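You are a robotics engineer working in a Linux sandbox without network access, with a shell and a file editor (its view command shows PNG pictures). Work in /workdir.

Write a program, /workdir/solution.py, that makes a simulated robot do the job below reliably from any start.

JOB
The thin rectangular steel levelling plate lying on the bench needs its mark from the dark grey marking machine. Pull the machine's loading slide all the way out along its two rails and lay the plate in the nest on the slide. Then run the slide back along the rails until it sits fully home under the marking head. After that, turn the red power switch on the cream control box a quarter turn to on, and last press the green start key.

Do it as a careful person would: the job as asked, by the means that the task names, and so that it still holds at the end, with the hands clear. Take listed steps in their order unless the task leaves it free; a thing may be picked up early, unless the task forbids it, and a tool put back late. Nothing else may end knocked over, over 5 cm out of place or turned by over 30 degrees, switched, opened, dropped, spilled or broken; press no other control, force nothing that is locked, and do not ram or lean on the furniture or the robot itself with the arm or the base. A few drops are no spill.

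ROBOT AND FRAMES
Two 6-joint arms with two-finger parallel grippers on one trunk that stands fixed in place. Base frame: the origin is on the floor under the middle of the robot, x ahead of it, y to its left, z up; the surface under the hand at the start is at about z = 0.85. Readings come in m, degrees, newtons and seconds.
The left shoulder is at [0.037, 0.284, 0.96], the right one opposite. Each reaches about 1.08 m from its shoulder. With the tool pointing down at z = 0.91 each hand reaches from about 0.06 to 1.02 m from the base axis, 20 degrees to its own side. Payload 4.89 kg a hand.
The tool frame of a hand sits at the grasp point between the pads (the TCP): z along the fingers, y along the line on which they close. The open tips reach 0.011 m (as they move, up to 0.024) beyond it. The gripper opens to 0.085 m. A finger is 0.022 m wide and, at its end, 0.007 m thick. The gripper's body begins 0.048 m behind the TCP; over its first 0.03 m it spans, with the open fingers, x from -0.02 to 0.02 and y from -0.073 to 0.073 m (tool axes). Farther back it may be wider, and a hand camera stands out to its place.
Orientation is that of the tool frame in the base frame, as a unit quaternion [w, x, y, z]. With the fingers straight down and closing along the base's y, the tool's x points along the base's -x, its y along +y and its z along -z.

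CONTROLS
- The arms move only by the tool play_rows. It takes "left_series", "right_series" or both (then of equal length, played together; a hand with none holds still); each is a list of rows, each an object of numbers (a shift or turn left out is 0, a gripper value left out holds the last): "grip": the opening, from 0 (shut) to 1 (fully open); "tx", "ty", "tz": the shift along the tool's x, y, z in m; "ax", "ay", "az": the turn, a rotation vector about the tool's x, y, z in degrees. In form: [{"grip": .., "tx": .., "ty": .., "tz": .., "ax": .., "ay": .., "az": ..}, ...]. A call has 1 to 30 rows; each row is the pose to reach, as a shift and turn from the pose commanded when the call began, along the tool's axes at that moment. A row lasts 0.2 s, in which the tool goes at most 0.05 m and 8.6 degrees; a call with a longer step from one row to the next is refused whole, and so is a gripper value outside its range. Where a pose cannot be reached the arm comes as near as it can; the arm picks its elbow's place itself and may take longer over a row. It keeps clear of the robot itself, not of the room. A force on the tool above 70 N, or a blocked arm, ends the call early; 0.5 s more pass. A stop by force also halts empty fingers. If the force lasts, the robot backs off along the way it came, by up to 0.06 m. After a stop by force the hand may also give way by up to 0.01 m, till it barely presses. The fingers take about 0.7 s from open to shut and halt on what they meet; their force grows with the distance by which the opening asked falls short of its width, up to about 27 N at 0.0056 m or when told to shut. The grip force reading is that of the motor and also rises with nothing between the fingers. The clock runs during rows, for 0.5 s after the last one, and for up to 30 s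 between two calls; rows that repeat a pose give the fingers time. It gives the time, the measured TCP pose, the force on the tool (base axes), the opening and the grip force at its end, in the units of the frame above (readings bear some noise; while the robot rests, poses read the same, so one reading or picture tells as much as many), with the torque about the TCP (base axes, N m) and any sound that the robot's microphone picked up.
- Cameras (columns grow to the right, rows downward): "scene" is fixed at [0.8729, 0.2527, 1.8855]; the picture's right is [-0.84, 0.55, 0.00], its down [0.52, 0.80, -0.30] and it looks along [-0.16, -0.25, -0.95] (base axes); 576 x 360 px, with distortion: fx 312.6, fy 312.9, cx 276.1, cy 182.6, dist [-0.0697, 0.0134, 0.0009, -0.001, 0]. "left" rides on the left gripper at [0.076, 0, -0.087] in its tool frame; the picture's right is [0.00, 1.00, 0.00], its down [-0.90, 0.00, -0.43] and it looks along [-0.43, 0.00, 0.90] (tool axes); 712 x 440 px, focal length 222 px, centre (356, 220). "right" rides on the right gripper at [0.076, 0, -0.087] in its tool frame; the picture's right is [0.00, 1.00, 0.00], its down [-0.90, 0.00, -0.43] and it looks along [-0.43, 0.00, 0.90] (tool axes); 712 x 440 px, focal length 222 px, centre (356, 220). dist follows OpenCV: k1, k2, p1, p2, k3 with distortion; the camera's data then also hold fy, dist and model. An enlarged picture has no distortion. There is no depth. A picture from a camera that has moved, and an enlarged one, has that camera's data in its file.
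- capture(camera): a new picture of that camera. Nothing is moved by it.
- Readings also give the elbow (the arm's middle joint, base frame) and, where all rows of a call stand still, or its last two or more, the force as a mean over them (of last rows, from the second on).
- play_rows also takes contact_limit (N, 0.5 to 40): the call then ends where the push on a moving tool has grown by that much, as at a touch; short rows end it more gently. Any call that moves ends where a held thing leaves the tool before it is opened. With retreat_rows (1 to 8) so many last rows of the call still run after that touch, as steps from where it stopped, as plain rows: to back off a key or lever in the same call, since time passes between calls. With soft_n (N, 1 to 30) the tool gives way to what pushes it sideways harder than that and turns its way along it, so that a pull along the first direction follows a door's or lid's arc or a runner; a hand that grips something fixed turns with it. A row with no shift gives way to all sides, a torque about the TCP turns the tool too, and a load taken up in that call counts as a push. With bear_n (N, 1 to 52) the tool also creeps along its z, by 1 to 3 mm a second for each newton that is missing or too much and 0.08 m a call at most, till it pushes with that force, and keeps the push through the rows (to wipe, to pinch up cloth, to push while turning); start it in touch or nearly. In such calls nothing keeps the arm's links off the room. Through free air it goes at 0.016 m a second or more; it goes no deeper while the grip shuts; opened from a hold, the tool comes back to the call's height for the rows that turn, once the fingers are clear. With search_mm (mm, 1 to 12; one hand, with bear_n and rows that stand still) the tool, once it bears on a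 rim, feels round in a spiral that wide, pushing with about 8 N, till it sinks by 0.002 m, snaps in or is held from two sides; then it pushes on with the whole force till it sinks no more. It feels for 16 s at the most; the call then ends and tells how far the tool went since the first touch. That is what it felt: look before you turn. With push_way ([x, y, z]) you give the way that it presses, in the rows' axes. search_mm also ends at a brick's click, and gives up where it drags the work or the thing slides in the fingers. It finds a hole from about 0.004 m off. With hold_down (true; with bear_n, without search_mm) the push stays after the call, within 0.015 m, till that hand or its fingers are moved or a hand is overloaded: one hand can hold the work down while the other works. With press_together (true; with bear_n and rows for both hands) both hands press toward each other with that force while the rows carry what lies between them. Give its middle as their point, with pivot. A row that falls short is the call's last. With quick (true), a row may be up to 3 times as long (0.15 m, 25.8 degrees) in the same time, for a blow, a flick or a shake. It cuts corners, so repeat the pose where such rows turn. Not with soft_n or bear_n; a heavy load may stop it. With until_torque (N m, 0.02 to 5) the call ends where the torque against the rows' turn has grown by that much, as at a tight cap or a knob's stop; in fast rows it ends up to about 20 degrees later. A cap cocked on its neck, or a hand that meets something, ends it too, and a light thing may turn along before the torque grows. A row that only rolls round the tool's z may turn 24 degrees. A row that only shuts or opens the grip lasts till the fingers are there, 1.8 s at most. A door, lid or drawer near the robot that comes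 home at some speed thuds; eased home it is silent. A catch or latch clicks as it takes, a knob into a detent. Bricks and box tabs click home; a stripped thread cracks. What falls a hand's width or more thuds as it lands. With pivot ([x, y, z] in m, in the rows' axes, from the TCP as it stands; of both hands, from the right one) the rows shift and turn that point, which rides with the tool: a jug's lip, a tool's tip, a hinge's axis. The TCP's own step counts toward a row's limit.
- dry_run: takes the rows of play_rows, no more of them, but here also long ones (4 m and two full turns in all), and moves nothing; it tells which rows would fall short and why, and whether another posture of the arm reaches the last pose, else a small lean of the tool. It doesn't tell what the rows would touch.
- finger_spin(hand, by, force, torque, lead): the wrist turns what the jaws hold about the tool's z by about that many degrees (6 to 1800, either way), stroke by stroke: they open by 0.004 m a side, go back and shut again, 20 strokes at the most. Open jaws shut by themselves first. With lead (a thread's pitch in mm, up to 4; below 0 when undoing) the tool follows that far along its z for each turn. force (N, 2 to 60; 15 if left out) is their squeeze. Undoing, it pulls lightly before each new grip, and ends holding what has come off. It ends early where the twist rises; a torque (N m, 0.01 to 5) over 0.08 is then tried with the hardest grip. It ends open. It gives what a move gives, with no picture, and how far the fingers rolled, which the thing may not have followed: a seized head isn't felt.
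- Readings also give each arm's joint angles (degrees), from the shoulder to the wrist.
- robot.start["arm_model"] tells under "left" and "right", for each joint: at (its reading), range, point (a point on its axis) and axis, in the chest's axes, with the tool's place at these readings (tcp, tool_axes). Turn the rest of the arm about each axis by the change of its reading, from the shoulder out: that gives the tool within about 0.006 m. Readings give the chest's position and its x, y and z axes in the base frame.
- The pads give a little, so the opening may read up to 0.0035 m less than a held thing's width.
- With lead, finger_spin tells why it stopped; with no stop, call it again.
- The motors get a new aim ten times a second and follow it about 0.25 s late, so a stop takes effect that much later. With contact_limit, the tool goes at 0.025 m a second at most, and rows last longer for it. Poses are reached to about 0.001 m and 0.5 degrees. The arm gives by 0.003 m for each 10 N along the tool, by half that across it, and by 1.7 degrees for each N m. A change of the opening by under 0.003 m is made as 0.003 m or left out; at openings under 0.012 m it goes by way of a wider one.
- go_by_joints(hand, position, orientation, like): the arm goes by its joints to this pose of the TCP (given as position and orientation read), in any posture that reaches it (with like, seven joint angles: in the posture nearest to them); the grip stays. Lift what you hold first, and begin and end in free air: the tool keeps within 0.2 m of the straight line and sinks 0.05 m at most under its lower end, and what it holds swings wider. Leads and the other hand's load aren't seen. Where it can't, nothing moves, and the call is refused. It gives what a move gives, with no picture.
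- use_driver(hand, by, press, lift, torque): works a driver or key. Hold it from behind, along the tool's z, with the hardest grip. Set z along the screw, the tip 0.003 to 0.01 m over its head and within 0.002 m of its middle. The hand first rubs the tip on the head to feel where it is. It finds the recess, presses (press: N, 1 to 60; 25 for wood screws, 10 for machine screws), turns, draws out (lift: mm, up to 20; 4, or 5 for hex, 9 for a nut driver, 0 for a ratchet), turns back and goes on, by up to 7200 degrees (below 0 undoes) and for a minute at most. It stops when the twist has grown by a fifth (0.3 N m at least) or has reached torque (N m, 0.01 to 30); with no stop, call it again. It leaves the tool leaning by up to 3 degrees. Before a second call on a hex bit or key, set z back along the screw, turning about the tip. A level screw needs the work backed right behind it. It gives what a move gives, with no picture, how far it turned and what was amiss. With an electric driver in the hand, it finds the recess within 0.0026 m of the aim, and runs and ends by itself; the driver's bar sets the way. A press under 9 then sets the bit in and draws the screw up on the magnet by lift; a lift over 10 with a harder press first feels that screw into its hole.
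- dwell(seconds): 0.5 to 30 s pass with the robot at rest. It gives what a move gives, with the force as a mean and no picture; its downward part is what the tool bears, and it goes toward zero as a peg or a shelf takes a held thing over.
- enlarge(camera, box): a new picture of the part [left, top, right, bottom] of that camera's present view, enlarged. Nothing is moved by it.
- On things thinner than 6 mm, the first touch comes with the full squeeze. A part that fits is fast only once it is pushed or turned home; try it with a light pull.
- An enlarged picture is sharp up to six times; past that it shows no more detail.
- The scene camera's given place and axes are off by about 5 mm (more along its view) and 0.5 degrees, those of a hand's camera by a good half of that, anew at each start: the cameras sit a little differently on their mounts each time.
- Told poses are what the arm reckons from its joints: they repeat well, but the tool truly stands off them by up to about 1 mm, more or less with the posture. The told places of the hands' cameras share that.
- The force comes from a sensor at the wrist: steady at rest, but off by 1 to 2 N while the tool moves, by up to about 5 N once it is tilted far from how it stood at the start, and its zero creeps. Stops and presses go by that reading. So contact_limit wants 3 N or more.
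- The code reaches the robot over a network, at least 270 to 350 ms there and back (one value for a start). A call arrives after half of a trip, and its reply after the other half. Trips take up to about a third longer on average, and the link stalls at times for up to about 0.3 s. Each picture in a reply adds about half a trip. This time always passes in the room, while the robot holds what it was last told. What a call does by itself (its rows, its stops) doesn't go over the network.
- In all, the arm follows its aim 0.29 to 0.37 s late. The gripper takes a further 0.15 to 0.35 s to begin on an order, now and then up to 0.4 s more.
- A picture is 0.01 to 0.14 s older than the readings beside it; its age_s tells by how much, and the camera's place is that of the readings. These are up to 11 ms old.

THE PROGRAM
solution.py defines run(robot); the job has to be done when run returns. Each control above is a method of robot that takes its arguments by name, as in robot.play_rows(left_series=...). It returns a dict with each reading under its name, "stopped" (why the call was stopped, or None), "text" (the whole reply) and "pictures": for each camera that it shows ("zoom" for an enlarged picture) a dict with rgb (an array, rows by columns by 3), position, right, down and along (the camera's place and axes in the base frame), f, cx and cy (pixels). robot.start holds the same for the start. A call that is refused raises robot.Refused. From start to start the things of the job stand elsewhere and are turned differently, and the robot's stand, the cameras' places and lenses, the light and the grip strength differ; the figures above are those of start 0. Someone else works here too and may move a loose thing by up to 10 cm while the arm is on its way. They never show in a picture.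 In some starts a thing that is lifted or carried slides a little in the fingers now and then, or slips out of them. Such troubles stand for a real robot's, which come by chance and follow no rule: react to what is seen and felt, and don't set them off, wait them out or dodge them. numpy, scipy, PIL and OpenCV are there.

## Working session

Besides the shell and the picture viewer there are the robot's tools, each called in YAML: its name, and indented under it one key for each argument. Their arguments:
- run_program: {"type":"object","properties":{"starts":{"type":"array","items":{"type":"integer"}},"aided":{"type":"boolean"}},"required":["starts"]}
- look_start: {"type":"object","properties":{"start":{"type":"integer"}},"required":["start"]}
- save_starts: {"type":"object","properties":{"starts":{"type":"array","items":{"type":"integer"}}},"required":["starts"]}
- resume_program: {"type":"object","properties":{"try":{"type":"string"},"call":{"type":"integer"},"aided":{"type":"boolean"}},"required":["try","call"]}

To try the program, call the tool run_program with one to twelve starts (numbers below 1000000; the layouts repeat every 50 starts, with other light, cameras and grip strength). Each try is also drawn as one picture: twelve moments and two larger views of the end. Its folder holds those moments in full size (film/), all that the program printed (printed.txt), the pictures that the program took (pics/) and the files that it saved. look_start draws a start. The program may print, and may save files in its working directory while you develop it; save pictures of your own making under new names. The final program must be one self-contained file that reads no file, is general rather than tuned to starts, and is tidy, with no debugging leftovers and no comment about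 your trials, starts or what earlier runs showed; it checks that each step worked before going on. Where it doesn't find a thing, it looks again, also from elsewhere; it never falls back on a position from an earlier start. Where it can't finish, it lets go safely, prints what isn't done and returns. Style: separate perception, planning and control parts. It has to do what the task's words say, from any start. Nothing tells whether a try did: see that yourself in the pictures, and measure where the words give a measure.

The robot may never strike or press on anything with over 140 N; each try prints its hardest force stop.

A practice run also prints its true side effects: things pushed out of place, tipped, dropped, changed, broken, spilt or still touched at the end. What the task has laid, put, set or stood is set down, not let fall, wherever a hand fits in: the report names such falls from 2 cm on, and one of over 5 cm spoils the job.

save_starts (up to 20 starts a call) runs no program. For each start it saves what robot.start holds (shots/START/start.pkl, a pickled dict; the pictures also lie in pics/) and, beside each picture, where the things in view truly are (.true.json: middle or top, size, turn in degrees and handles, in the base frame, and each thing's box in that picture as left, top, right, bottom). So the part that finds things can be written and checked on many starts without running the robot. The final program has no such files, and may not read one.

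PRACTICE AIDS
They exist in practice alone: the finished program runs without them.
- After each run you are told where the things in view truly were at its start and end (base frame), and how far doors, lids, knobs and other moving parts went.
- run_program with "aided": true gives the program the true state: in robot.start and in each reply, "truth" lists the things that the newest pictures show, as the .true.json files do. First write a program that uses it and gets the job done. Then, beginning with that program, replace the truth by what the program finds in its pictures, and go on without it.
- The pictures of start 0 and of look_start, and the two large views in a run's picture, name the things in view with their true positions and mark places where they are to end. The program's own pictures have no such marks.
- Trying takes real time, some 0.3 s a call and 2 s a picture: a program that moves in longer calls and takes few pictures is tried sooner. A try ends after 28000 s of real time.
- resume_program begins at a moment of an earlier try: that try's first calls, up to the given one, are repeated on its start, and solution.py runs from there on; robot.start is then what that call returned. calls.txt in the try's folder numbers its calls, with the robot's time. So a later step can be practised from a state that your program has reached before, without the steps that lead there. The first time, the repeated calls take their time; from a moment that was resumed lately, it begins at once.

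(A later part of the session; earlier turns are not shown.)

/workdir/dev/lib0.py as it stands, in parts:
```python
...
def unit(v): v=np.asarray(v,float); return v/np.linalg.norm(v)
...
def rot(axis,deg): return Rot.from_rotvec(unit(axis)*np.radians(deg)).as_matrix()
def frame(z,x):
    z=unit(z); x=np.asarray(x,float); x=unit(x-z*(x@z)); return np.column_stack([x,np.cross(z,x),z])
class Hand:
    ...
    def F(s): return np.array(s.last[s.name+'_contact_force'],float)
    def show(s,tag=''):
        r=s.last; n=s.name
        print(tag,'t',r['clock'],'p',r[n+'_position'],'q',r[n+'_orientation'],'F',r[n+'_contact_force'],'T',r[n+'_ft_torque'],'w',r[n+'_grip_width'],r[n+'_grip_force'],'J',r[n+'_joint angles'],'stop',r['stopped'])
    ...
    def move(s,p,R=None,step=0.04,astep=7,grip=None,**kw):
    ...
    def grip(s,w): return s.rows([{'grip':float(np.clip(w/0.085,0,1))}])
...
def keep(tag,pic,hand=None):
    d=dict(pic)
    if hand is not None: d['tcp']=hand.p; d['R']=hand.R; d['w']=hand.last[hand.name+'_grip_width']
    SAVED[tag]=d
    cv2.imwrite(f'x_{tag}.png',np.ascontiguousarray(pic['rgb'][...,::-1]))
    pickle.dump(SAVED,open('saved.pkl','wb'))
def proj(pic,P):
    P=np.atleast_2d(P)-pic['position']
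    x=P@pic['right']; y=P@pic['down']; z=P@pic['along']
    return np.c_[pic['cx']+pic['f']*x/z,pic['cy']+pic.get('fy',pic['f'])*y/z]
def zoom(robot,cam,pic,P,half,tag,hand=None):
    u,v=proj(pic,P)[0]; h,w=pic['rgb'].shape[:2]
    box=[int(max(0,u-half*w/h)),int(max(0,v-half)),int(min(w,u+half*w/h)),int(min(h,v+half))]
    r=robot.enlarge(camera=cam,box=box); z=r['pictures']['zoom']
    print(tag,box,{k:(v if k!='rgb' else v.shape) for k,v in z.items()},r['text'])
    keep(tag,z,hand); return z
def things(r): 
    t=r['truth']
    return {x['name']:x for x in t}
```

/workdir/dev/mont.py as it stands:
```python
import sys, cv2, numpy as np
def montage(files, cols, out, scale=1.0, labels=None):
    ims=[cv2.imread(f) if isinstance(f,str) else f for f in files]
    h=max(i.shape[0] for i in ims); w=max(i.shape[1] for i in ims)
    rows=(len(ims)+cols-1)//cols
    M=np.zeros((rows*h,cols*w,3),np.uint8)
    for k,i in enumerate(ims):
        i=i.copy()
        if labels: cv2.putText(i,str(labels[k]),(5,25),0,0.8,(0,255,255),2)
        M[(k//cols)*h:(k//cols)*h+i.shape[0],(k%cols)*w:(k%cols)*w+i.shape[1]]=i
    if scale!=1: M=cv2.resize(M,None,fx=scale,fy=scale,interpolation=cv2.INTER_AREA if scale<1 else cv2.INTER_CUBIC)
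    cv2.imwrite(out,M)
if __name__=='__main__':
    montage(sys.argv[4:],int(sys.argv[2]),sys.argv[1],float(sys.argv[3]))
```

run_program:
  starts: [17]
  aided: true

```text
start 17: the program ran to its end; ended at 15 s after 17 calls; force stops 0; side effects: none; picture: runs/004_start17/film.png
truly, at the start (base frame, m): dot-peen marker loading slide middle [0.871, -0.065, 0.894], slid to 0.0 (shut 0.0, open 0.17); one hundred by fifty millimetre levelling plate middle [0.571, 0.087, 0.851], turned 146.0 degrees; dot-peen marker marking nest top [0.877, -0.071, 0.9], turned -135.0 degrees; dot-peen marker power switch middle [0.684, -0.146, 0.916], turned to 0.0 degrees (shut 0.0, open 90.0); dot-peen marker start key middle [0.589, -0.25, 0.92], slid to -0.0 (shut 0.0, open 0.005); dot-peen marker text dial middle [0.634, -0.196, 0.916], turned to -0.0 degrees (shut 0.0, open 90.0); dot-peen marker stylus middle [0.877, -0.071, 1.046], slid to 0.0 (shut 0.0, open 0.047); mushroomed electrode middle [0.909, 0.371, 0.88], turned -135.0 degrees
truly, at the end (base frame, m): dot-peen marker loading slide middle [0.871, -0.065, 0.894], slid to 0.0 (shut 0.0, open 0.17); one hundred by fifty millimetre levelling plate middle [0.571, 0.087, 0.851], turned 146.0 degrees; dot-peen marker marking nest top [0.877, -0.071, 0.9], turned -135.0 degrees; dot-peen marker power switch middle [0.684, -0.146, 0.916], turned to 0.0 degrees (shut 0.0, open 90.0); dot-peen marker start key middle [0.589, -0.25, 0.92], slid to -0.0 (shut 0.0, open 0.005); dot-peen marker text dial middle [0.634, -0.196, 0.916], turned to -0.0 degrees (shut 0.0, open 90.0); dot-peen marker stylus middle [0.877, -0.071, 1.046], slid to 0.0 (shut 0.0, open 0.047)
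truly, parts that move: dot-peen marker loading slide slides from 0 (shut) to 170 (open) mm: 0 at the start, 0 to 0 on the way, 0 at the end; dot-peen marker power switch turns from 0 (shut) to 90 (open) degrees: 0 at the start, 0 to 0 on the way, 0 at the end; dot-peen marker start key slides from 0 (shut) to 5 (open) mm: -0 at the start, -0 to -0 on the way, -0 at the end; dot-peen marker text dial turns from 0 (shut) to 90 (open) degrees: -0 at the start, -0 to -0 on the way, -0 at the end; dot-peen marker stylus slides from 0 (shut) to 47 (open) mm: 0 at the start, 0 to 0 on the way, 0 at the end; caps drawer slides from 0 (shut) to 464 (open) mm: 0 at the start, 0 to 0 on the way, 0 at the end; bushes drawer slides from 0 (shut) to 464 (open) mm: 0 at the start, 0 to 0 on the way, 0 at the end
, 81.2, 136.3, 85.4, -13.4] stop None
clock: 11.4
left_position: [0.6446, -0.1072, 0.9299]
left_orientation: [0.159, 0.377, 0.91, -0.064]
left_contact_force: [-0.3, 0.4, 0.4]
left_ft_torque: [-0.04, -0.01, -0.02]
left_grip_width: 0.0851
left_grip_force: 0.0
left_joint angles: [30.8, 36.0, 0.0, 81.2, 136.3, 85.4, -13.4]
left_elbow: [0.271, 0.2861, 1.304]
right_position: [0.5037, -0.2449, 1.1097]
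right_orientation: [0.0, 0.0, 1.0, 0.0]
right_contact_force: [-0.3, 0.0, 0.0]
right_ft_torque: [0.0, -0.04, -0.01]
right_grip_width: 0.0851
right_grip_force: 0.1
right_joint angles: [5.2, -4.4, 0.0, 99.1, 94.7, 90.0, 5.2]
right_elbow: [0.0271, -0.416, 1.3839]
left joints allow a turn about the tool's z of: [160.0, -180.0]
chest position: [-0.0, -0.0, 0.9601]
chest axes: [[1.0, 0.0, 0.0001], [0.0, 1.0, 0.0], [-0.0001, 0.0, 1.0]] dict_keys([])
taken
v4z [273, 256, 435, 356] {'position': array([ 0.5739, -0.0356,  0.9854]), 'right': array([0.7065, 0.7077, 0.0017]), 'down': array([ 0.4963, -0.4972,  0.7116]), 'along': array([ 0.5044, -0.502 , -0.7026]), 'f': 977.4, 'cx': 364.8, 'cy': -158.0, 'age_s': 0.039, 'rgb': (440, 712, 3)} 4.39 times; it has an f, cx and cy of its own
v5 t 14.2 p [0.5953, -0.0569, 1.0491] q [0.16, 0.376, 0.91, -0.069] F [-0.8, 0.4, 0.1] T [-0.04, -0.08, 0.01] w 0.0851 0.1 J [29.0, 20.7, 0.0, 86.2, 126.2, 84.3, -15.0] stop None
clock: 14.2
left_position: [0.5953, -0.0569, 1.0491]
left_orientation: [0.16, 0.376, 0.91, -0.069]
left_contact_force: [-0.8, 0.4, 0.1]
left_ft_torque: [-0.04, -0.08, 0.01]
left_grip_width: 0.0851
left_grip_force: 0.1
left_joint angles: [29.0, 20.7, 0.0, 86.2, 126.2, 84.3, -15.0]
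left_elbow: [0.188, 0.341, 1.358]
right_position: [0.504, -0.2449, 1.1095]
right_orientation: [0.0, 0.0, 1.0, 0.0]
right_contact_force: [0.7, -0.2, -0.4]
right_ft_torque: [0.03, 0.11, 0.0]
right_grip_width: 0.0851
right_grip_force: 0.0
right_joint angles: [5.2, -4.4, 0.0, 99.1, 94.7, 90.0, 5.2]
right_elbow: [0.0271, -0.416, 1.3839]
left joints allow a turn about the tool's z of: [160.0, -190.0]
chest position: [0.0002, -0.0, 0.9601]
chest axes: [[1.0, 0.0001, -0.0001], [-0.0001, 1.0, 0.0], [0.0001, 0.0, 1.0]] dict_keys([])
taken
v5z [274, 190, 436, 290] {'position': array([0.5246, 0.0147, 1.1046]), 'right': array([ 0.7064,  0.7078, -0.0062]), 'down': array([ 0.4986, -0.4913,  0.7142]), 'along': array([ 0.5024, -0.5076, -0.6999]), 'f': 977.4, 'cx': 360.4, 'cy': 132.1, 'age_s': 0.045, 'rgb': (440, 712, 3)} 4.39 times; it has an f, cx and cy of its own
```

```bash
cd /workdir; ls runs/004_start17 runs/004_start17/*/ | head -80; cat runs/004_start17/calls.txt | cut -c1-200; grep -E "^v[0-9] t" runs/004_start17/printed.txt; cd runs/004_start17; python3 ../../dev/mont.py ../../dev/m1.png 2 1 x_sc_slide.png x_sc_box.png x_v1.png x_v1z.png x_v2.png x_v2z.png;  python3 ../../dev/mont.py ../../dev/m2.png 2 1 x_v3.png x_v3z.png x_v4.png x_v4z.png x_v5.png x_v5z.png
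```

```text
runs/004_start17:
calls.txt
film
film.png
pics
printed.txt
saved.pkl
solution.py
x_sc_box.png
x_sc_slide.png
x_v1.png
x_v1z.png
x_v2.png
x_v2z.png
x_v3.png
x_v3z.png
x_v4.png
x_v4z.png
x_v5.png
x_v5z.png

runs/004_start17/film/:
00_0s.png
01_0s.png
02_6s.png
03_6s.png
04_6s.png
05_6s.png
06_11s.png
07_11s.png
08_11s.png
09_11s.png
10_15s.png
11_15s.png

runs/004_start17/pics/:
000_left.json
000_left.png
000_right.json
000_right.png
000_scene.json
000_scene.png
001_zoom.json
001_zoom.png
002_zoom.json
002_zoom.png
004_left.json
004_left.png
005_zoom.json
005_zoom.png
008_left.json
008_left.png
009_zoom.json
009_zoom.png
011_left.json
011_left.png
012_zoom.json
012_zoom.png
015_left.json
015_left.png
016_zoom.json
016_zoom.png
018_left.json
018_left.png
019_zoom.json
019_zoom.png
1 0.2 s enlarge
2 0.7 s enlarge
3 3.1 s play_rows
4 3.4 s capture
5 3.9 s enlarge
6 5.6 s play_rows
7 6.1 s capture
8 6.6 s enlarge
9 8.9 s play_rows
10 9.3 s capture
11 9.8 s enlarge
12 11.4 s play_rows
13 11.8 s capture
14 12.2 s enlarge
15 14.2 s play_rows
16 14.5 s capture
17 15.0 s enlarge
v1 t 3.1 p [0.7288, 0.076, 1.0493] q [-0.001, 0.385, 0.923, 0.003] F [-0.7, 0.7, 0.0] T [-0.14, -0.12, -0.02] w 0.0851 0.0 J [17.1, 35.9, 0.0, 56.0, 91.8, 90.4, -28.2] stop None
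v2 t 5.6 p [0.7867, 0.0203, 0.9719] q [0.161, 0.375, 0.91, -0.067] F [-0.1, 0.3, 0.8] T [-0.01, 0.01, -0.04] w 0.0851 0.1 J [16.8, 39.4, 0.0, 68.5, 125.7, 80.6, -26.6] stop None
v3 t 8.9 p [0.5886, -0.0655, 0.9997] q [0.001, 0.382, 0.924, -0.002] F [0.0, 0.2, -0.2] T [-0.05, 0.02, -0.01] w 0.0851 0.2 J [31.8, 31.3, 0.0, 70.7, 102.2, 89.9, -13.2] stop None
v4 t 11.4 p [0.6446, -0.1072, 0.9299] q [0.159, 0.377, 0.91, -0.064] F [-0.3, 0.4, 0.4] T [-0.04, -0.01, -0.02] w 0.0851 0.0 J [30.8, 36.0, 0.0, 81.2, 136.3, 85.4, -13.4] stop None
v5 t 14.2 p [0.5953, -0.0569, 1.0491] q [0.16, 0.376, 0.91, -0.069] F [-0.8, 0.4, 0.1] T [-0.04, -0.08, 0.01] w 0.0851 0.1 J [29.0, 20.7, 0.0, 86.2, 126.2, 84.3, -15.0] stop None
```

View /workdir/dev/m1.png

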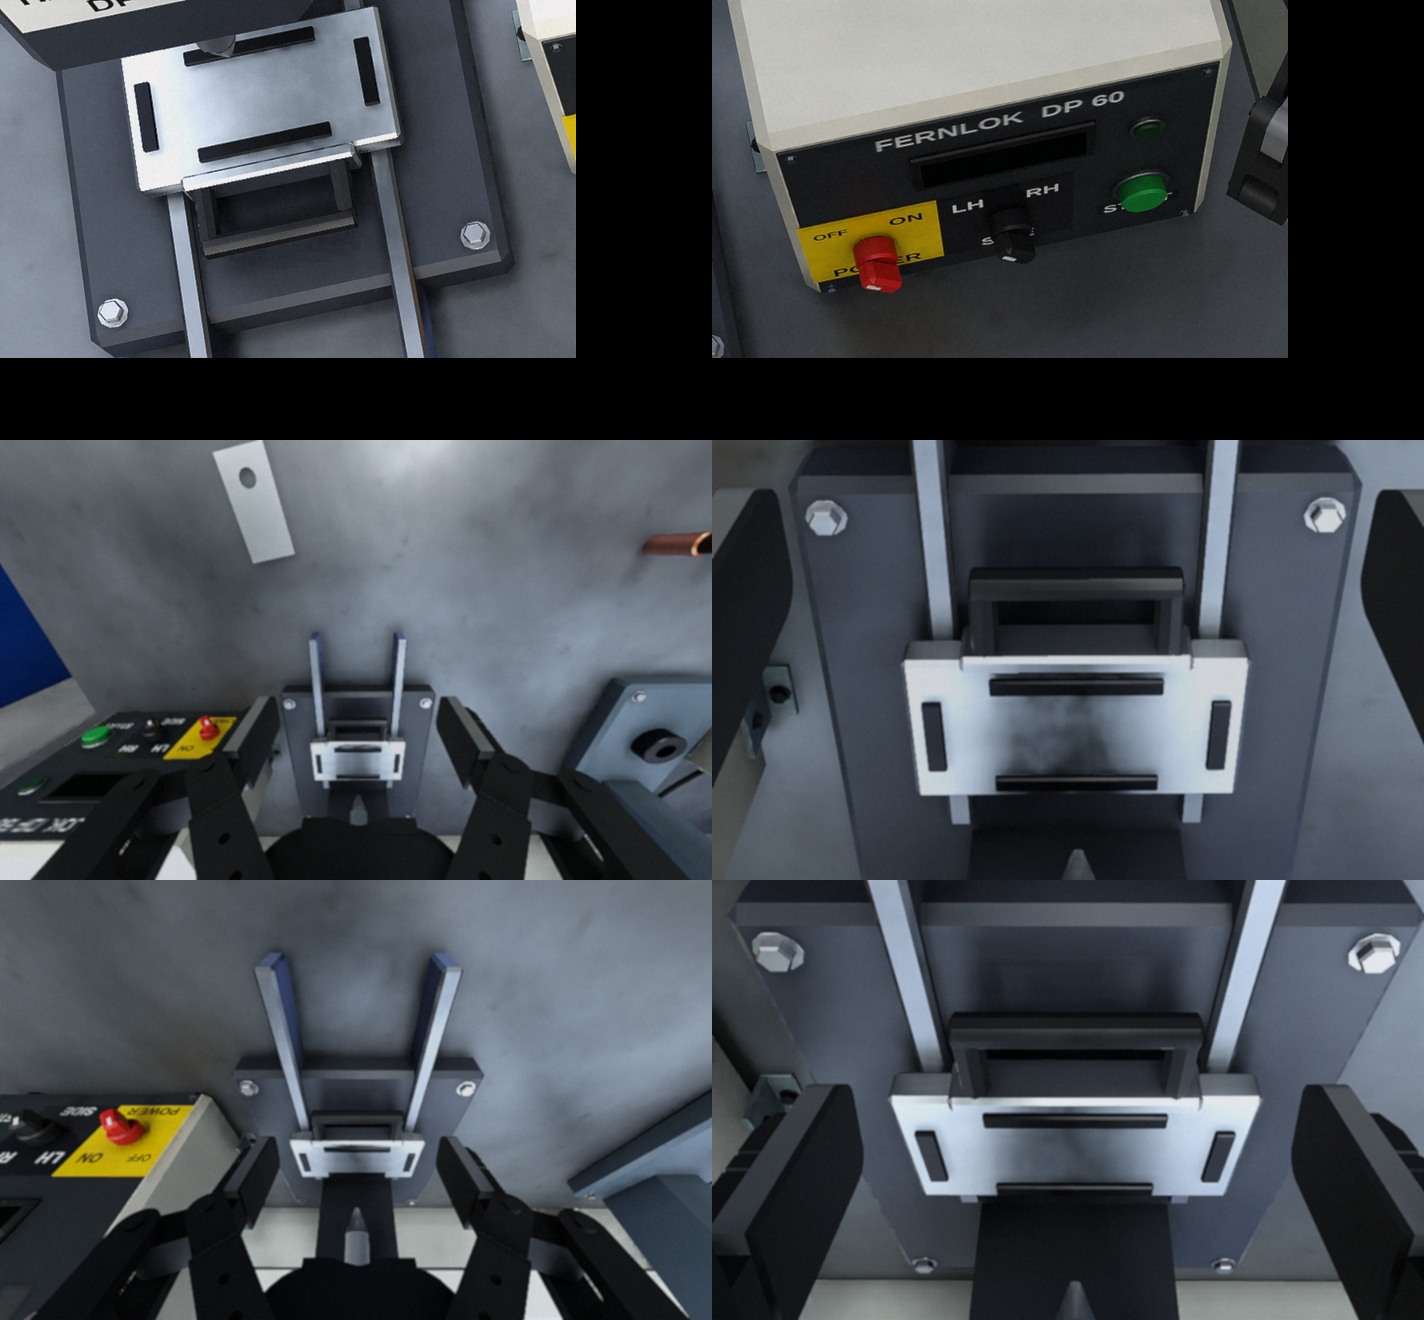

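View /workdir/dev/m2.png

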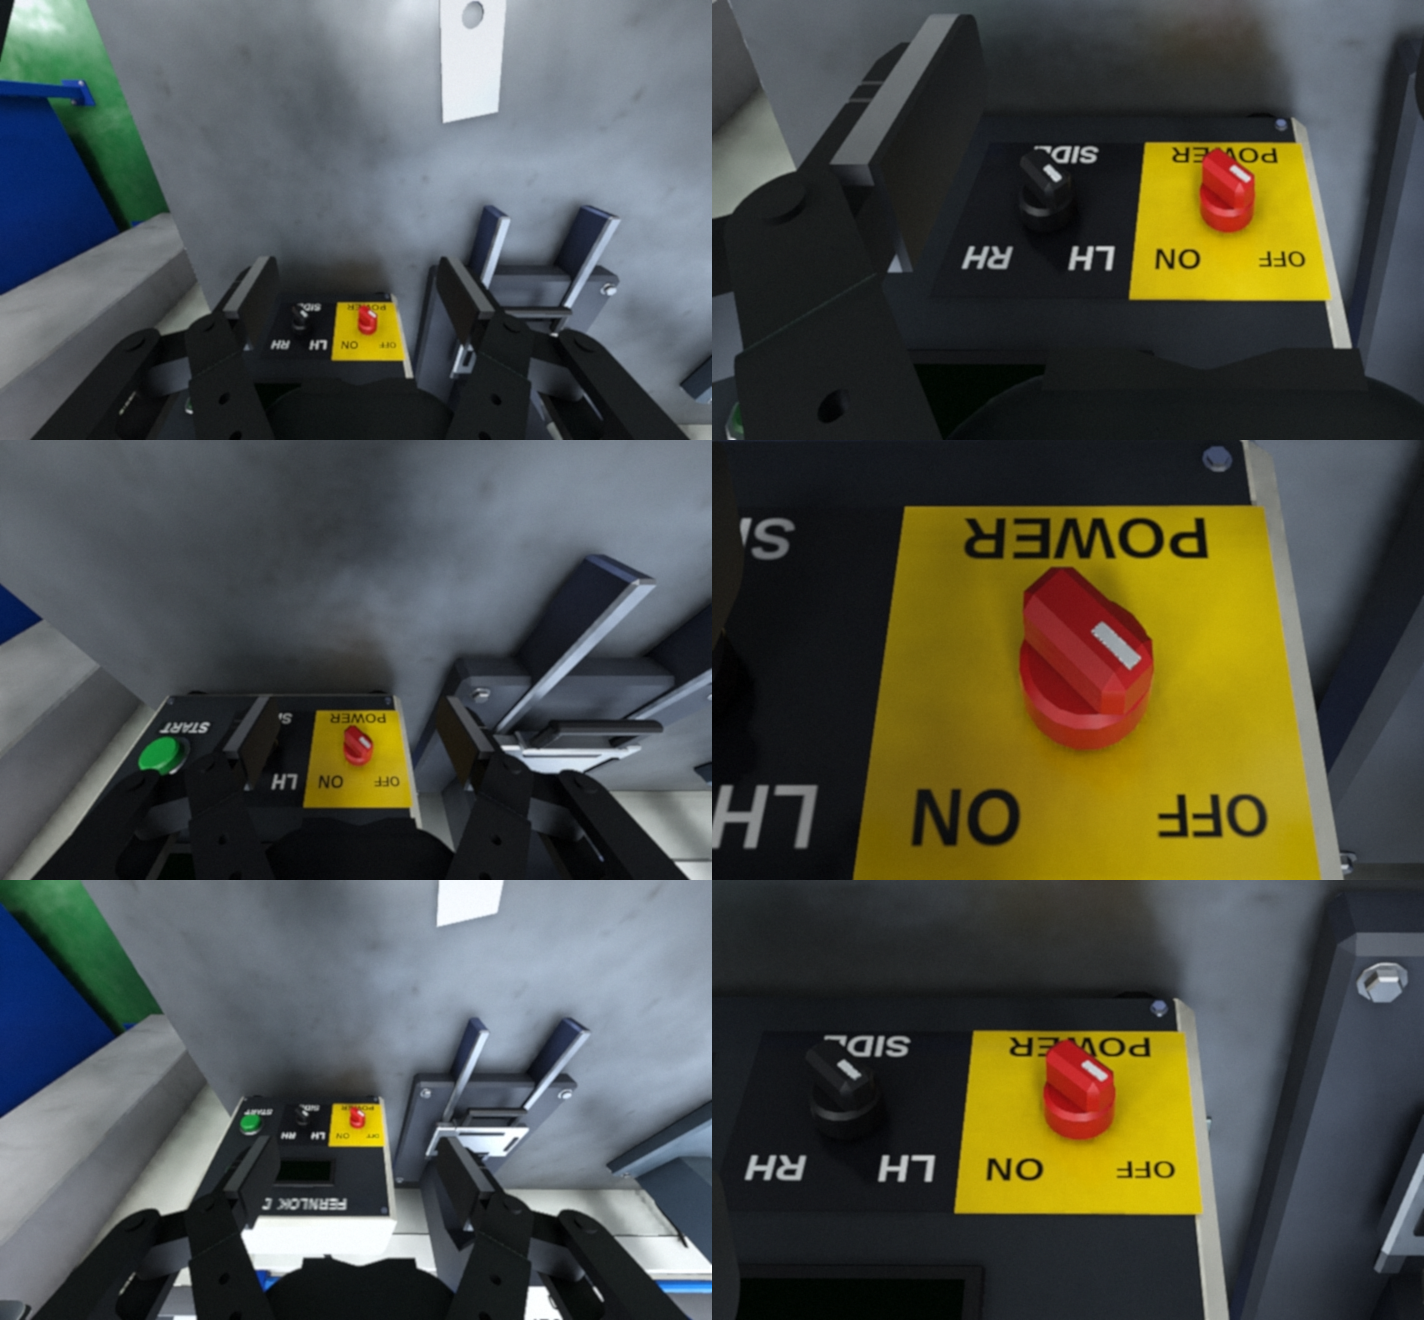

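```bash
cd /workdir; cat > dev/rect.py <<'E'
import numpy as np, cv2, pickle
from lib0 import *
def rectify(pic,O,U,V,ur,vr,res,grid=0.01):
    us=np.arange(ur[0],ur[1],res); vs=np.arange(vr[0],vr[1],res)
    uu,vv=np.meshgrid(us,vs)
    P=O+uu[...,None]*U+vv[...,None]*V
    q=proj(pic,P.reshape(-1,3)).reshape(uu.shape+(2,)).astype(np.float32)-0.5
    im=cv2.remap(np.ascontiguousarray(pic['rgb'][...,::-1]),q[...,0],q[...,1],cv2.INTER_CUBIC)
    im=(255*(im/255.)**0.6).astype(np.uint8)
    if grid:
        ov=im.copy()
        for u in np.arange(np.ceil(ur[0]/grid),ur[1]/grid)*grid:
            x=int(round((u-ur[0])/res)); cv2.line(ov,(x,0),(x,im.shape[0]),(0,255,0),1); cv2.putText(im,'%d'%round(u*1000),(x+1,12),0,0.35,(0,0,255),1)
        for v in np.arange(np.ceil(vr[0]/grid),vr[1]/grid)*grid:
            y=int(round((v-vr[0])/res)); cv2.line(ov,(0,y),(im.shape[1],y),(0,255,0),1); cv2.putText(im,'%d'%round(v*1000),(1,y-1),0,0.35,(0,0,255),1)
        im=cv2.addWeighted(im,0.75,ov,0.25,0)
    return im
E
cat > dev/t1.py <<'E'
import sys; sys.path.insert(0,'/workdir/dev')
from rect import *; from mont import montage
S=pickle.load(open('runs/004_start17/saved.pkl','rb'))
a=unit([-1,1,0]); b=np.cross(Z,a); c=np.array([0.877,-0.071,0])
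ims=[rectify(S[k],c+Z*0.9,b,a,(-0.085,0.085),(-0.05,0.1),0.0002) for k in ('sc_slide','v1z')]
ims+=[rectify(S[k],c+a*0.059,b,-Z,(0.15,0.37),(-1.0,-0.85),0.00026) for k in ('sc_box','v5z')]
montage(ims,2,'dev/m1.png')
E
python3 dev/t1.py
```

```text
(no output)
```

View /workdir/dev/m1.png

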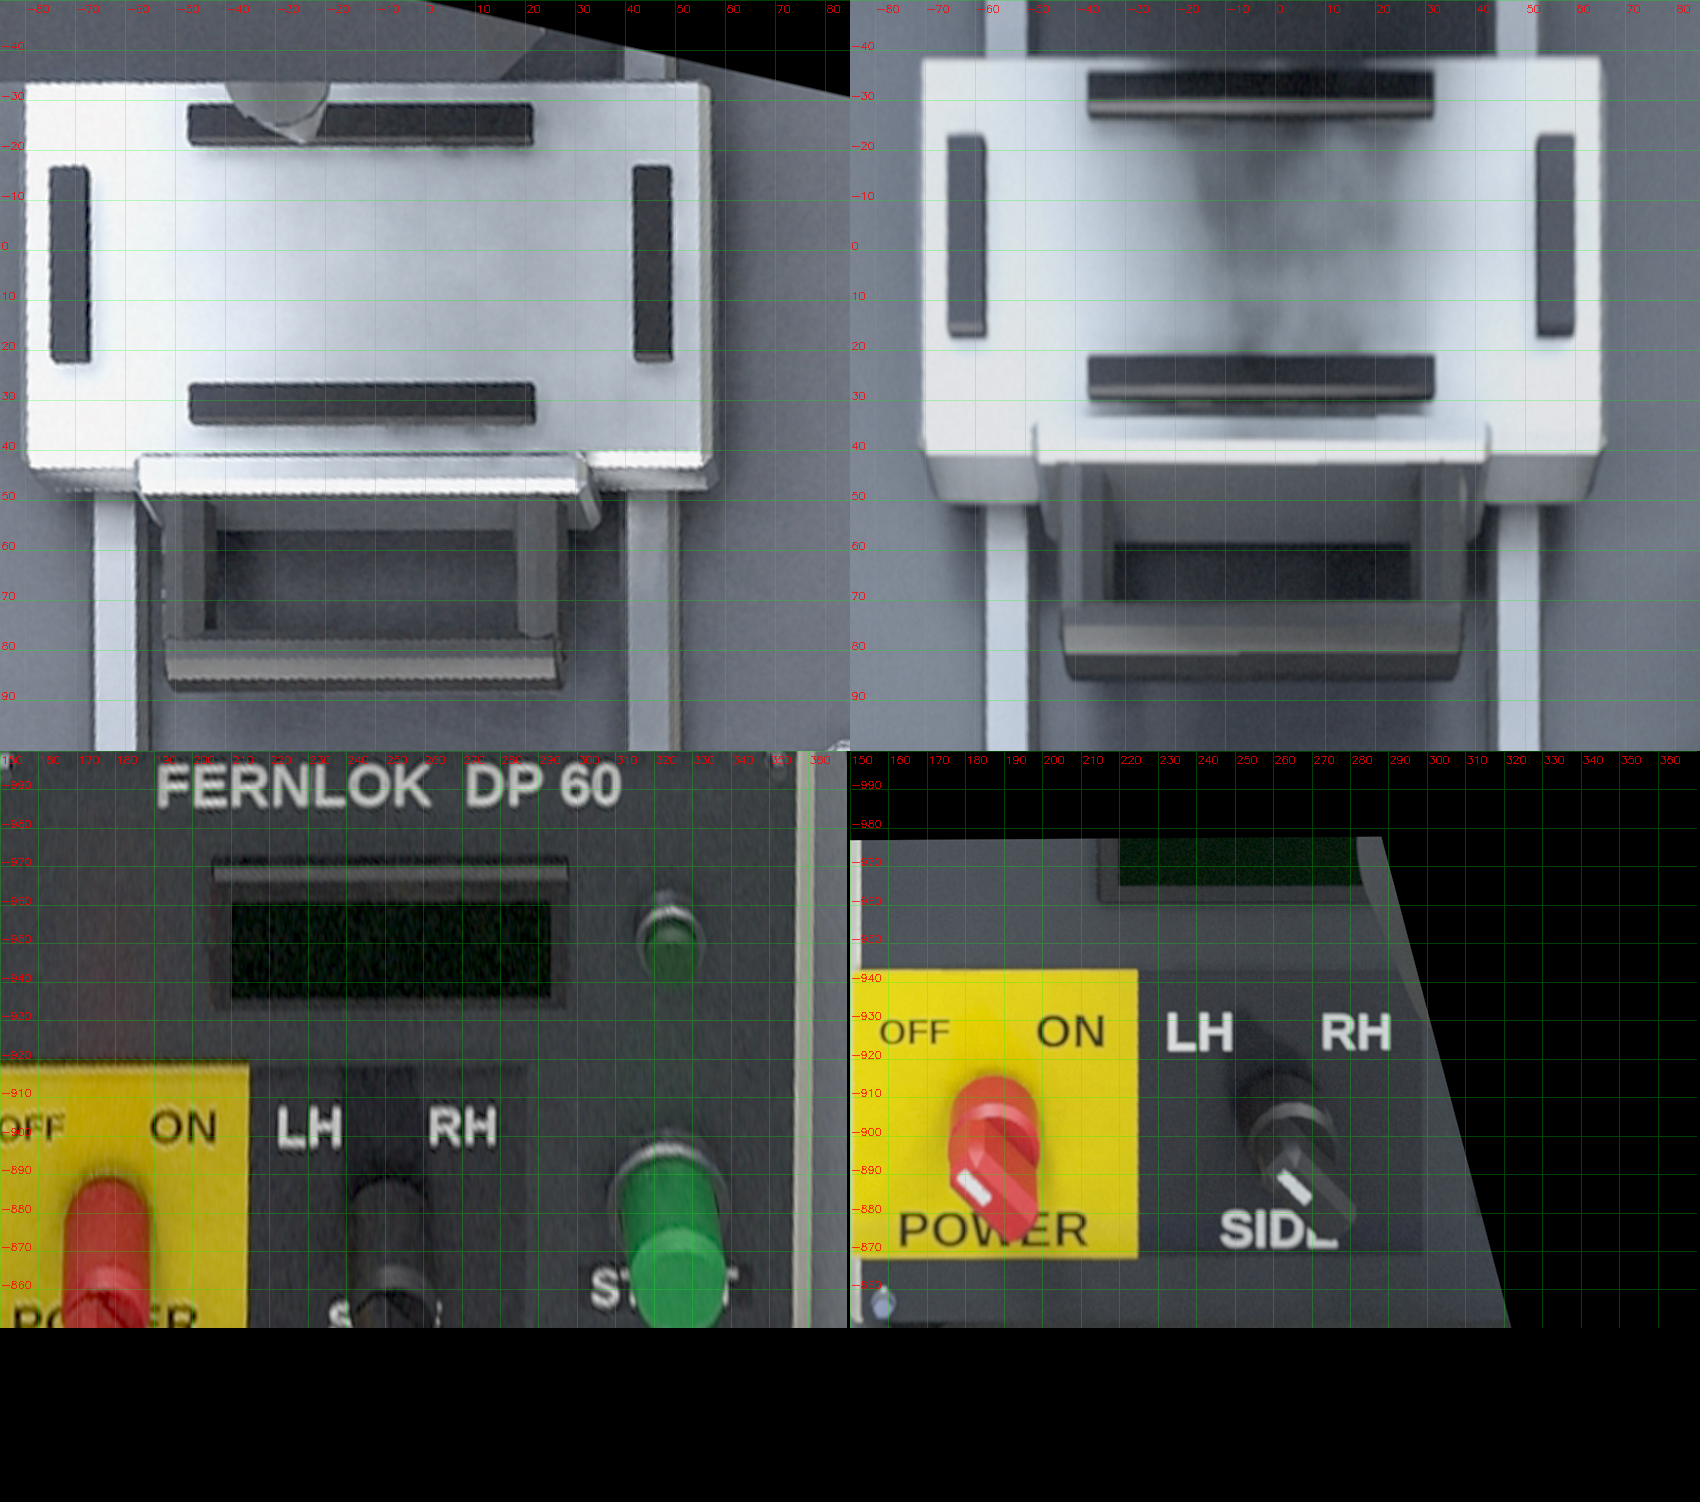

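```bash
cd /workdir; sed -i "s/    print(tag,box,{k:(v if k!='rgb' else v.shape) for k,v in z.items()},r\['text'\])/    pass/" dev/lib0.py
cat > solution.py <<'E'
import sys,os; sys.path.insert(0,'/workdir/dev')
from lib0 import *
def run(robot):
    T=things(robot.start)
    s=T['dot-peen marker loading slide']; a=unit(s['axis']); b=np.cross(Z,a); c=np.array(s['centre'])-a*0.0085; c[2]=0
    W=lambda x,y,z: c+a*x+b*y+Z*z
    L=Hand(robot,'left')
    def ori(tilt,xdir,lean=a): return frame(-Z*np.cos(np.radians(tilt))-lean*np.sin(np.radians(tilt)),xdir)
    def look(tag,tcp,R,target,half):
        r=L.move(tcp,R); L.show(tag)
        r=robot.capture(camera='left'); pic=r['pictures']['left']; keep(tag,pic,L)
        zoom(robot,'left',pic,target,half,tag+'z',L)
    def scene(tag,target,half):
        r=robot.capture(camera='scene'); pic=r['pictures']['scene']; zoom(robot,'scene',pic,target,half,tag)
        print(tag,[ (t['name'][-12:],t.get('now'),t.get('centre')) for t in r['truth'] if 'slide' in t['name'] or 'plate' in t['name']])
    look('head',W(0.25,-0.05,1.08),ori(25,a),W(0.0,0,1.1),110)
    R=ori(28,-b)
    zt=R[:,2]
    H=W(0.079,0,0.9)
    L.move(H-zt*0.1,R,grip=0.028/0.085); L.show('pre')
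    look('h0',H-zt*0.035,R,H,70)
    L.move(H-zt*0.008,R,contact_limit=8); L.show('in')
    L.grip(0); L.show('shut')
    look('h1',L.p,L.R,H,70)
    scene('s1',H,70)
    p0=L.p
    for d in (0.01,0.03,0.1,0.16):
        L.move(p0+a*d,R,step=0.015); L.show('pull %g'%d); print((L.p-p0)@a, L.F@a,L.F@b, L.last.get('sound'))
    L.move(p0+a*0.19,R,contact_limit=12); L.show('end'); print((L.p-p0)@a, L.F@a, L.last['text'])
    scene('s2',H,70)
    L.grip(0.028); L.show('open')
    L.move(L.p-zt*0.06,R); L.show('out')
    N=W(0.17,0,0.9)
    L.move(N+Z*0.09,ori(0,-b),grip=1)
    look('n0',N+Z*0.05,ori(0,-b),N,100)
    look('n1',N+Z*0.05+b*0.07,ori(0,-b),N,100)
    look('n2',N+Z*0.05,ori(0,a),N,100)
    look('n3',N+Z*0.05-a*0.04,ori(0,a),N,100)
    look('n4',N+Z*0.05,ori(0,b),N,100)
    look('n5',N+Z*0.03+a*0.08,ori(30,a),N,60)
    scene('s3',N,40)
    pl=T['one hundred by fifty millimetre levelling plate']; P=np.array(pl['centre']); u=rot(Z,pl['yaw'])[:,0]
    if u@a<0: u=-u
    L.move(L.p+Z*0.05)
    look('p0',P+Z*0.1,ori(0,u),P,100)
    look('p1',P+Z*0.05-u*0.04,ori(0,u),P,130)
E
```

```text
(no output)
```

run_program:
  starts: [17]
  aided: true

```text
start 17: the program ran to its end; ended at 61 s after 51 calls; force stops 0; side effects: none; picture: runs/005_start17/film.png
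truly, at the start (base frame, m): dot-peen marker loading slide middle [0.871, -0.065, 0.894], slid to 0.0 (shut 0.0, open 0.17); one hundred by fifty millimetre levelling plate middle [0.571, 0.087, 0.851], turned 146.0 degrees; dot-peen marker marking nest top [0.877, -0.071, 0.9], turned -135.0 degrees; dot-peen marker power switch middle [0.684, -0.146, 0.916], turned to 0.0 degrees (shut 0.0, open 90.0); dot-peen marker start key middle [0.589, -0.25, 0.92], slid to -0.0 (shut 0.0, open 0.005); dot-peen marker text dial middle [0.634, -0.196, 0.916], turned to -0.0 degrees (shut 0.0, open 90.0); dot-peen marker stylus middle [0.877, -0.071, 1.046], slid to 0.0 (shut 0.0, open 0.047); mushroomed electrode middle [0.909, 0.371, 0.88], turned -135.0 degrees
truly, at the end (base frame, m): dot-peen marker loading slide middle [0.75, 0.056, 0.894], slid to 0.17 (shut 0.0, open 0.17); one hundred by fifty millimetre levelling plate middle [0.571, 0.087, 0.851], turned 146.0 degrees; dot-peen marker marking nest top [0.757, 0.049, 0.9], turned -135.0 degrees; dot-peen marker power switch middle [0.684, -0.146, 0.916], turned to 0.0 degrees (shut 0.0, open 90.0); dot-peen marker start key middle [0.589, -0.25, 0.92], slid to -0.0 (shut 0.0, open 0.005); dot-peen marker text dial middle [0.634, -0.196, 0.916], turned to -0.0 degrees (shut 0.0, open 90.0); caps drawer middle [0.704, 0.004, 0.688], slid to 0.0 (shut 0.0, open 0.464); dot-peen marker stylus middle [0.877, -0.071, 1.046], slid to 0.0 (shut 0.0, open 0.047); mushroomed electrode middle [0.909, 0.371, 0.88], turned -135.0 degrees
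truly, parts that move: dot-peen marker loading slide slides from 0 (shut) to 170 (open) mm: 0 at the start, 0 to 170 on the way, 170 at the end; dot-peen marker power switch turns from 0 (shut) to 90 (open) degrees: 0 at the start, 0 to 0 on the way, 0 at the end; dot-peen marker start key slides from 0 (shut) to 5 (open) mm: -0 at the start, -0 to -0 on the way, -0 at the end; dot-peen marker text dial turns from 0 (shut) to 90 (open) degrees: -0 at the start, -0 to -0 on the way, -0 at the end; dot-peen marker stylus slides from 0 (shut) to 47 (open) mm: 0 at the start, 0 to 0 on the way, 0 at the end; caps drawer slides from 0 (shut) to 464 (open) mm: 0 at the start, 0 to 0 on the way, 0 at the end; bushes drawer slides from 0 (shut) to 464 (open) mm: 0 at the start, 0 to 0 on the way, 0 at the end
orce: [-0.2, 0.0, 0.0]
right_ft_torque: [0.01, -0.03, 0.0]
right_grip_width: 0.0851
right_grip_force: 0.1
right_joint angles: [5.3, -4.4, 0.0, 99.1, 94.7, 90.0, 5.3]
right_elbow: [0.0271, -0.416, 1.3839]
left joints allow a turn about the tool's z of: [50.0, -290.0]
chest position: [-0.0, -0.0, 0.9601]
chest axes: [[1.0, 0.0, 0.0], [0.0, 1.0, 0.0], [0.0, 0.0, 1.0]]
stopped in row 1 (left hand): the force on the tool changed by as much as was asked; the commanded pose now lies on the row's line, as far along as the tool got
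s2 [('oading slide', 0.17, [0.75, 0.056, 0.894]), ('elling plate', None, [0.571, 0.087, 0.851])]
open t 29.1 p [0.6979, 0.1101, 0.9095] q [0.224, 0.897, 0.37, 0.091] F [-0.2, 0.2, 0.9] T [0.06, 0.01, -0.01] w 0.0279 0.0 J [9.4, 27.6, 0.0, 102.5, 153.4, 73.9, -122.4] stop None
out t 30.4 p [0.6776, 0.13, 0.9625] q [0.224, 0.897, 0.37, 0.091] F [-0.3, 0.4, 0.0] T [0.01, -0.04, -0.05] w 0.0279 0.1 J [7.8, 20.1, 0.0, 104.4, 147.3, 73.3, -123.9] stop None
n0 t 34.0 p [0.7564, 0.0495, 0.9498] q [0.003, 0.923, 0.384, 0.0] F [-0.1, 0.2, 0.2] T [-0.02, -0.02, -0.01] w 0.0851 0.0 J [18.2, 43.4, 0.0, 58.0, 101.6, 89.8, -116.7] stop None
n1 t 36.4 p [0.7074, -0.0003, 0.95] q [-0.002, 0.925, 0.38, 0.0] F [0.6, 0.8, -0.1] T [-0.12, 0.1, -0.01] w 0.0851 0.1 J [23.1, 41.0, 0.0, 62.1, 102.9, 90.2, -112.2] stop None
n2 t 41.0 p [0.7564, 0.0493, 0.9496] q [0.0, 0.38, 0.925, -0.001] F [0.2, -0.1, 0.0] T [-0.01, 0.03, 0.0] w 0.0851 0.0 J [18.2, 43.5, 0.0, 57.7, 101.3, 89.9, -26.5] stop None
n3 t 43.3 p [0.7853, 0.0207, 0.9499] q [-0.001, 0.386, 0.923, -0.001] F [-0.2, 0.5, 0.1] T [-0.09, -0.01, -0.01] w 0.0851 0.1 J [19.5, 50.4, 0.0, 45.3, 95.6, 90.0, -25.8] stop None
n4 t 47.8 p [0.7568, 0.0494, 0.9506] q [0.001, -0.383, 0.924, -0.001] F [0.4, -0.4, -0.2] T [0.06, 0.02, 0.0] w 0.0851 0.1 J [18.2, 43.5, 0.0, 57.7, 101.4, 90.0, 63.3] stop None
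n5 t 52.5 p [0.6993, 0.1053, 0.9299] q [0.24, 0.369, 0.893, -0.096] F [-0.3, 0.3, 0.6] T [0.01, 0.01, 0.0] w 0.0851 0.1 J [9.7, 26.1, 0.0, 102.5, 153.9, 73.6, -31.5] stop None
s3 [('oading slide', 0.17, [0.75, 0.056, 0.894]), ('elling plate', None, [0.571, 0.087, 0.851])]
p0 t 57.9 p [0.5705, 0.0874, 0.9511] q [0.002, 0.293, 0.956, -0.001] F [0.8, 0.2, -0.2] T [-0.02, 0.14, -0.02] w 0.0851 0.2 J [20.3, 19.2, 0.0, 96.4, 115.8, 89.9, -13.7] stop None
p1 t 60.2 p [0.6046, 0.0644, 0.9006] q [0.0, 0.291, 0.957, 0.0] F [-0.4, 0.1, 0.5] T [-0.07, -0.03, 0.0] w 0.0851 0.0 J [21.3, 27.5, 0.0, 92.3, 119.8, 90.0, -12.7] stop None
```

```bash
cd /workdir/runs/005_start17; head -28 printed.txt | cut -c1-220;  python3 ../../dev/mont.py ../../dev/m1.png 2 1 x_head.png x_headz.png x_h0.png x_h1.png x_s1.png x_s2.png;  python3 ../../dev/mont.py ../../dev/m2.png 2 1 x_n0z.png x_n1z.png x_n2z.png x_n3z.png x_n5z.png x_p0z.png
```

```text
head t 2.4 p [0.7351, 0.1407, 1.0804] q [0.198, 0.376, 0.901, -0.08] F [-0.7, 0.7, 0.6] T [-0.03, -0.06, -0.01] w 0.0851 0.0 J [6.9, 20.5, 0.0, 83.1, 123.6, 75.1, -35.8] stop None
pre t 7.0 p [0.7889, 0.0179, 0.989] q [0.226, 0.895, 0.374, 0.093] F [-0.2, 0.6, 0.9] T [0.0, 0.06, -0.02] w 0.0276 0.1 J [15.7, 36.7, 0.0, 74.3, 136.2, 76.6, -116.0] stop None
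h0 t 9.2 p [0.8094, -0.0039, 0.9313] q [0.226, 0.896, 0.371, 0.091] F [-0.2, 0.6, 0.0] T [-0.03, 0.0, -0.04] w 0.0276 0.1 J [16.8, 43.7, 0.0, 71.3, 140.2, 76.9, -115.3] stop None
in t 12.6 p [0.8186, -0.0117, 0.9105] q [0.222, 0.897, 0.371, 0.091] F [-0.8, 0.7, 1.3] T [-0.05, -0.06, 0.01] w 0.0276 0.1 J [17.3, 46.6, 0.0, 69.0, 140.6, 77.4, -115.0] stop stopped in row 1 (left hand): the force on t
shut t 14.3 p [0.8172, -0.0116, 0.9092] q [0.222, 0.897, 0.371, 0.091] F [1.0, -0.9, 0.4] T [0.08, -0.16, 0.0] w 0.0116 34.9 J [17.3, 46.5, 0.0, 69.4, 140.9, 77.4, -114.9] stop None
h1 t 15.5 p [0.8173, -0.0116, 0.9092] q [0.221, 0.897, 0.372, 0.091] F [-0.2, 0.1, 1.5] T [0.16, 0.19, 0.01] w 0.0116 34.9 J [17.3, 46.5, 0.0, 69.4, 140.8, 77.4, -114.9] stop None
s1 [('oading slide', 0.0002, [0.87, -0.064, 0.894]), ('elling plate', None, [0.571, 0.087, 0.851])]
pull 0.01 t 18.5 p [0.8109, -0.0053, 0.909] q [0.225, 0.896, 0.371, 0.094] F [3.0, -2.0, 0.8] T [0.18, 0.18, -0.01] w 0.0116 34.9 J [17.0, 45.3, 0.0, 71.9, 142.7, 77.2, -115.1] stop None
0.008980256121069204 -3.5355339059327378 -0.7071067811865477 None
pull 0.03 t 19.8 p [0.7955, 0.0101, 0.9091] q [0.224, 0.896, 0.372, 0.095] F [1.4, -1.0, 0.5] T [-0.04, -0.03, 0.02] w 0.0116 34.6 J [16.2, 42.7, 0.0, 76.6, 144.5, 77.1, -115.9] stop None
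0.030759144981614847 -1.6970562748477143 -0.282842712474619 None
pull 0.1 t 21.7 p [0.7466, 0.0587, 0.9091] q [0.222, 0.896, 0.371, 0.095] F [0.4, -2.5, 0.6] T [0.01, -0.01, 0.01] w 0.0116 33.9 J [13.4, 34.9, 0.0, 90.4, 149.9, 76.0, -118.6] stop None
0.0997020561473032 -2.050609665440988 1.48492424049175 None
pull 0.16 t 23.6 p [0.704, 0.1016, 0.9092] q [0.222, 0.897, 0.37, 0.091] F [-2.9, -5.2, 0.2] T [0.15, -0.11, 0.17] w 0.0116 34.5 J [10.3, 28.6, 0.0, 100.9, 152.9, 74.5, -121.7] stop None
0.16015968593875307 -1.6263455967290597 5.727564927611035 None
end t 25.4 p [0.6968, 0.1086, 0.9092] q [0.224, 0.897, 0.37, 0.091] F [-2.5, -2.5, 0.4] T [0.01, 0.04, -0.03] w 0.0116 34.8 J [9.6, 27.6, 0.0, 102.6, 153.6, 74.0, -122.2] stop stopped in row 1 (left hand): the force on t
0.17020060223160205 -5.551115123125783e-17 clock: 25.4
left_position: [0.6968, 0.1086, 0.9092]
left_orientation: [0.224, 0.897, 0.37, 0.091]
left_contact_force: [-2.5, -2.5, 0.4]
left_ft_torque: [0.01, 0.04, -0.03]
left_grip_width: 0.0116
left_grip_force: 34.8
left_joint angles: [9.6, 27.6, 0.0, 102.6, 153.6, 74.0, -122.2]
left_elbow: [0.2531, 0.3799, 1.3368]
right_position: [0.5038, -0.2448, 1.1096]
right_orientation: [0.0, 0.0, 1.0, 0.0]
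right_contact_force: [-0.2, 0.0, 0.0]
```

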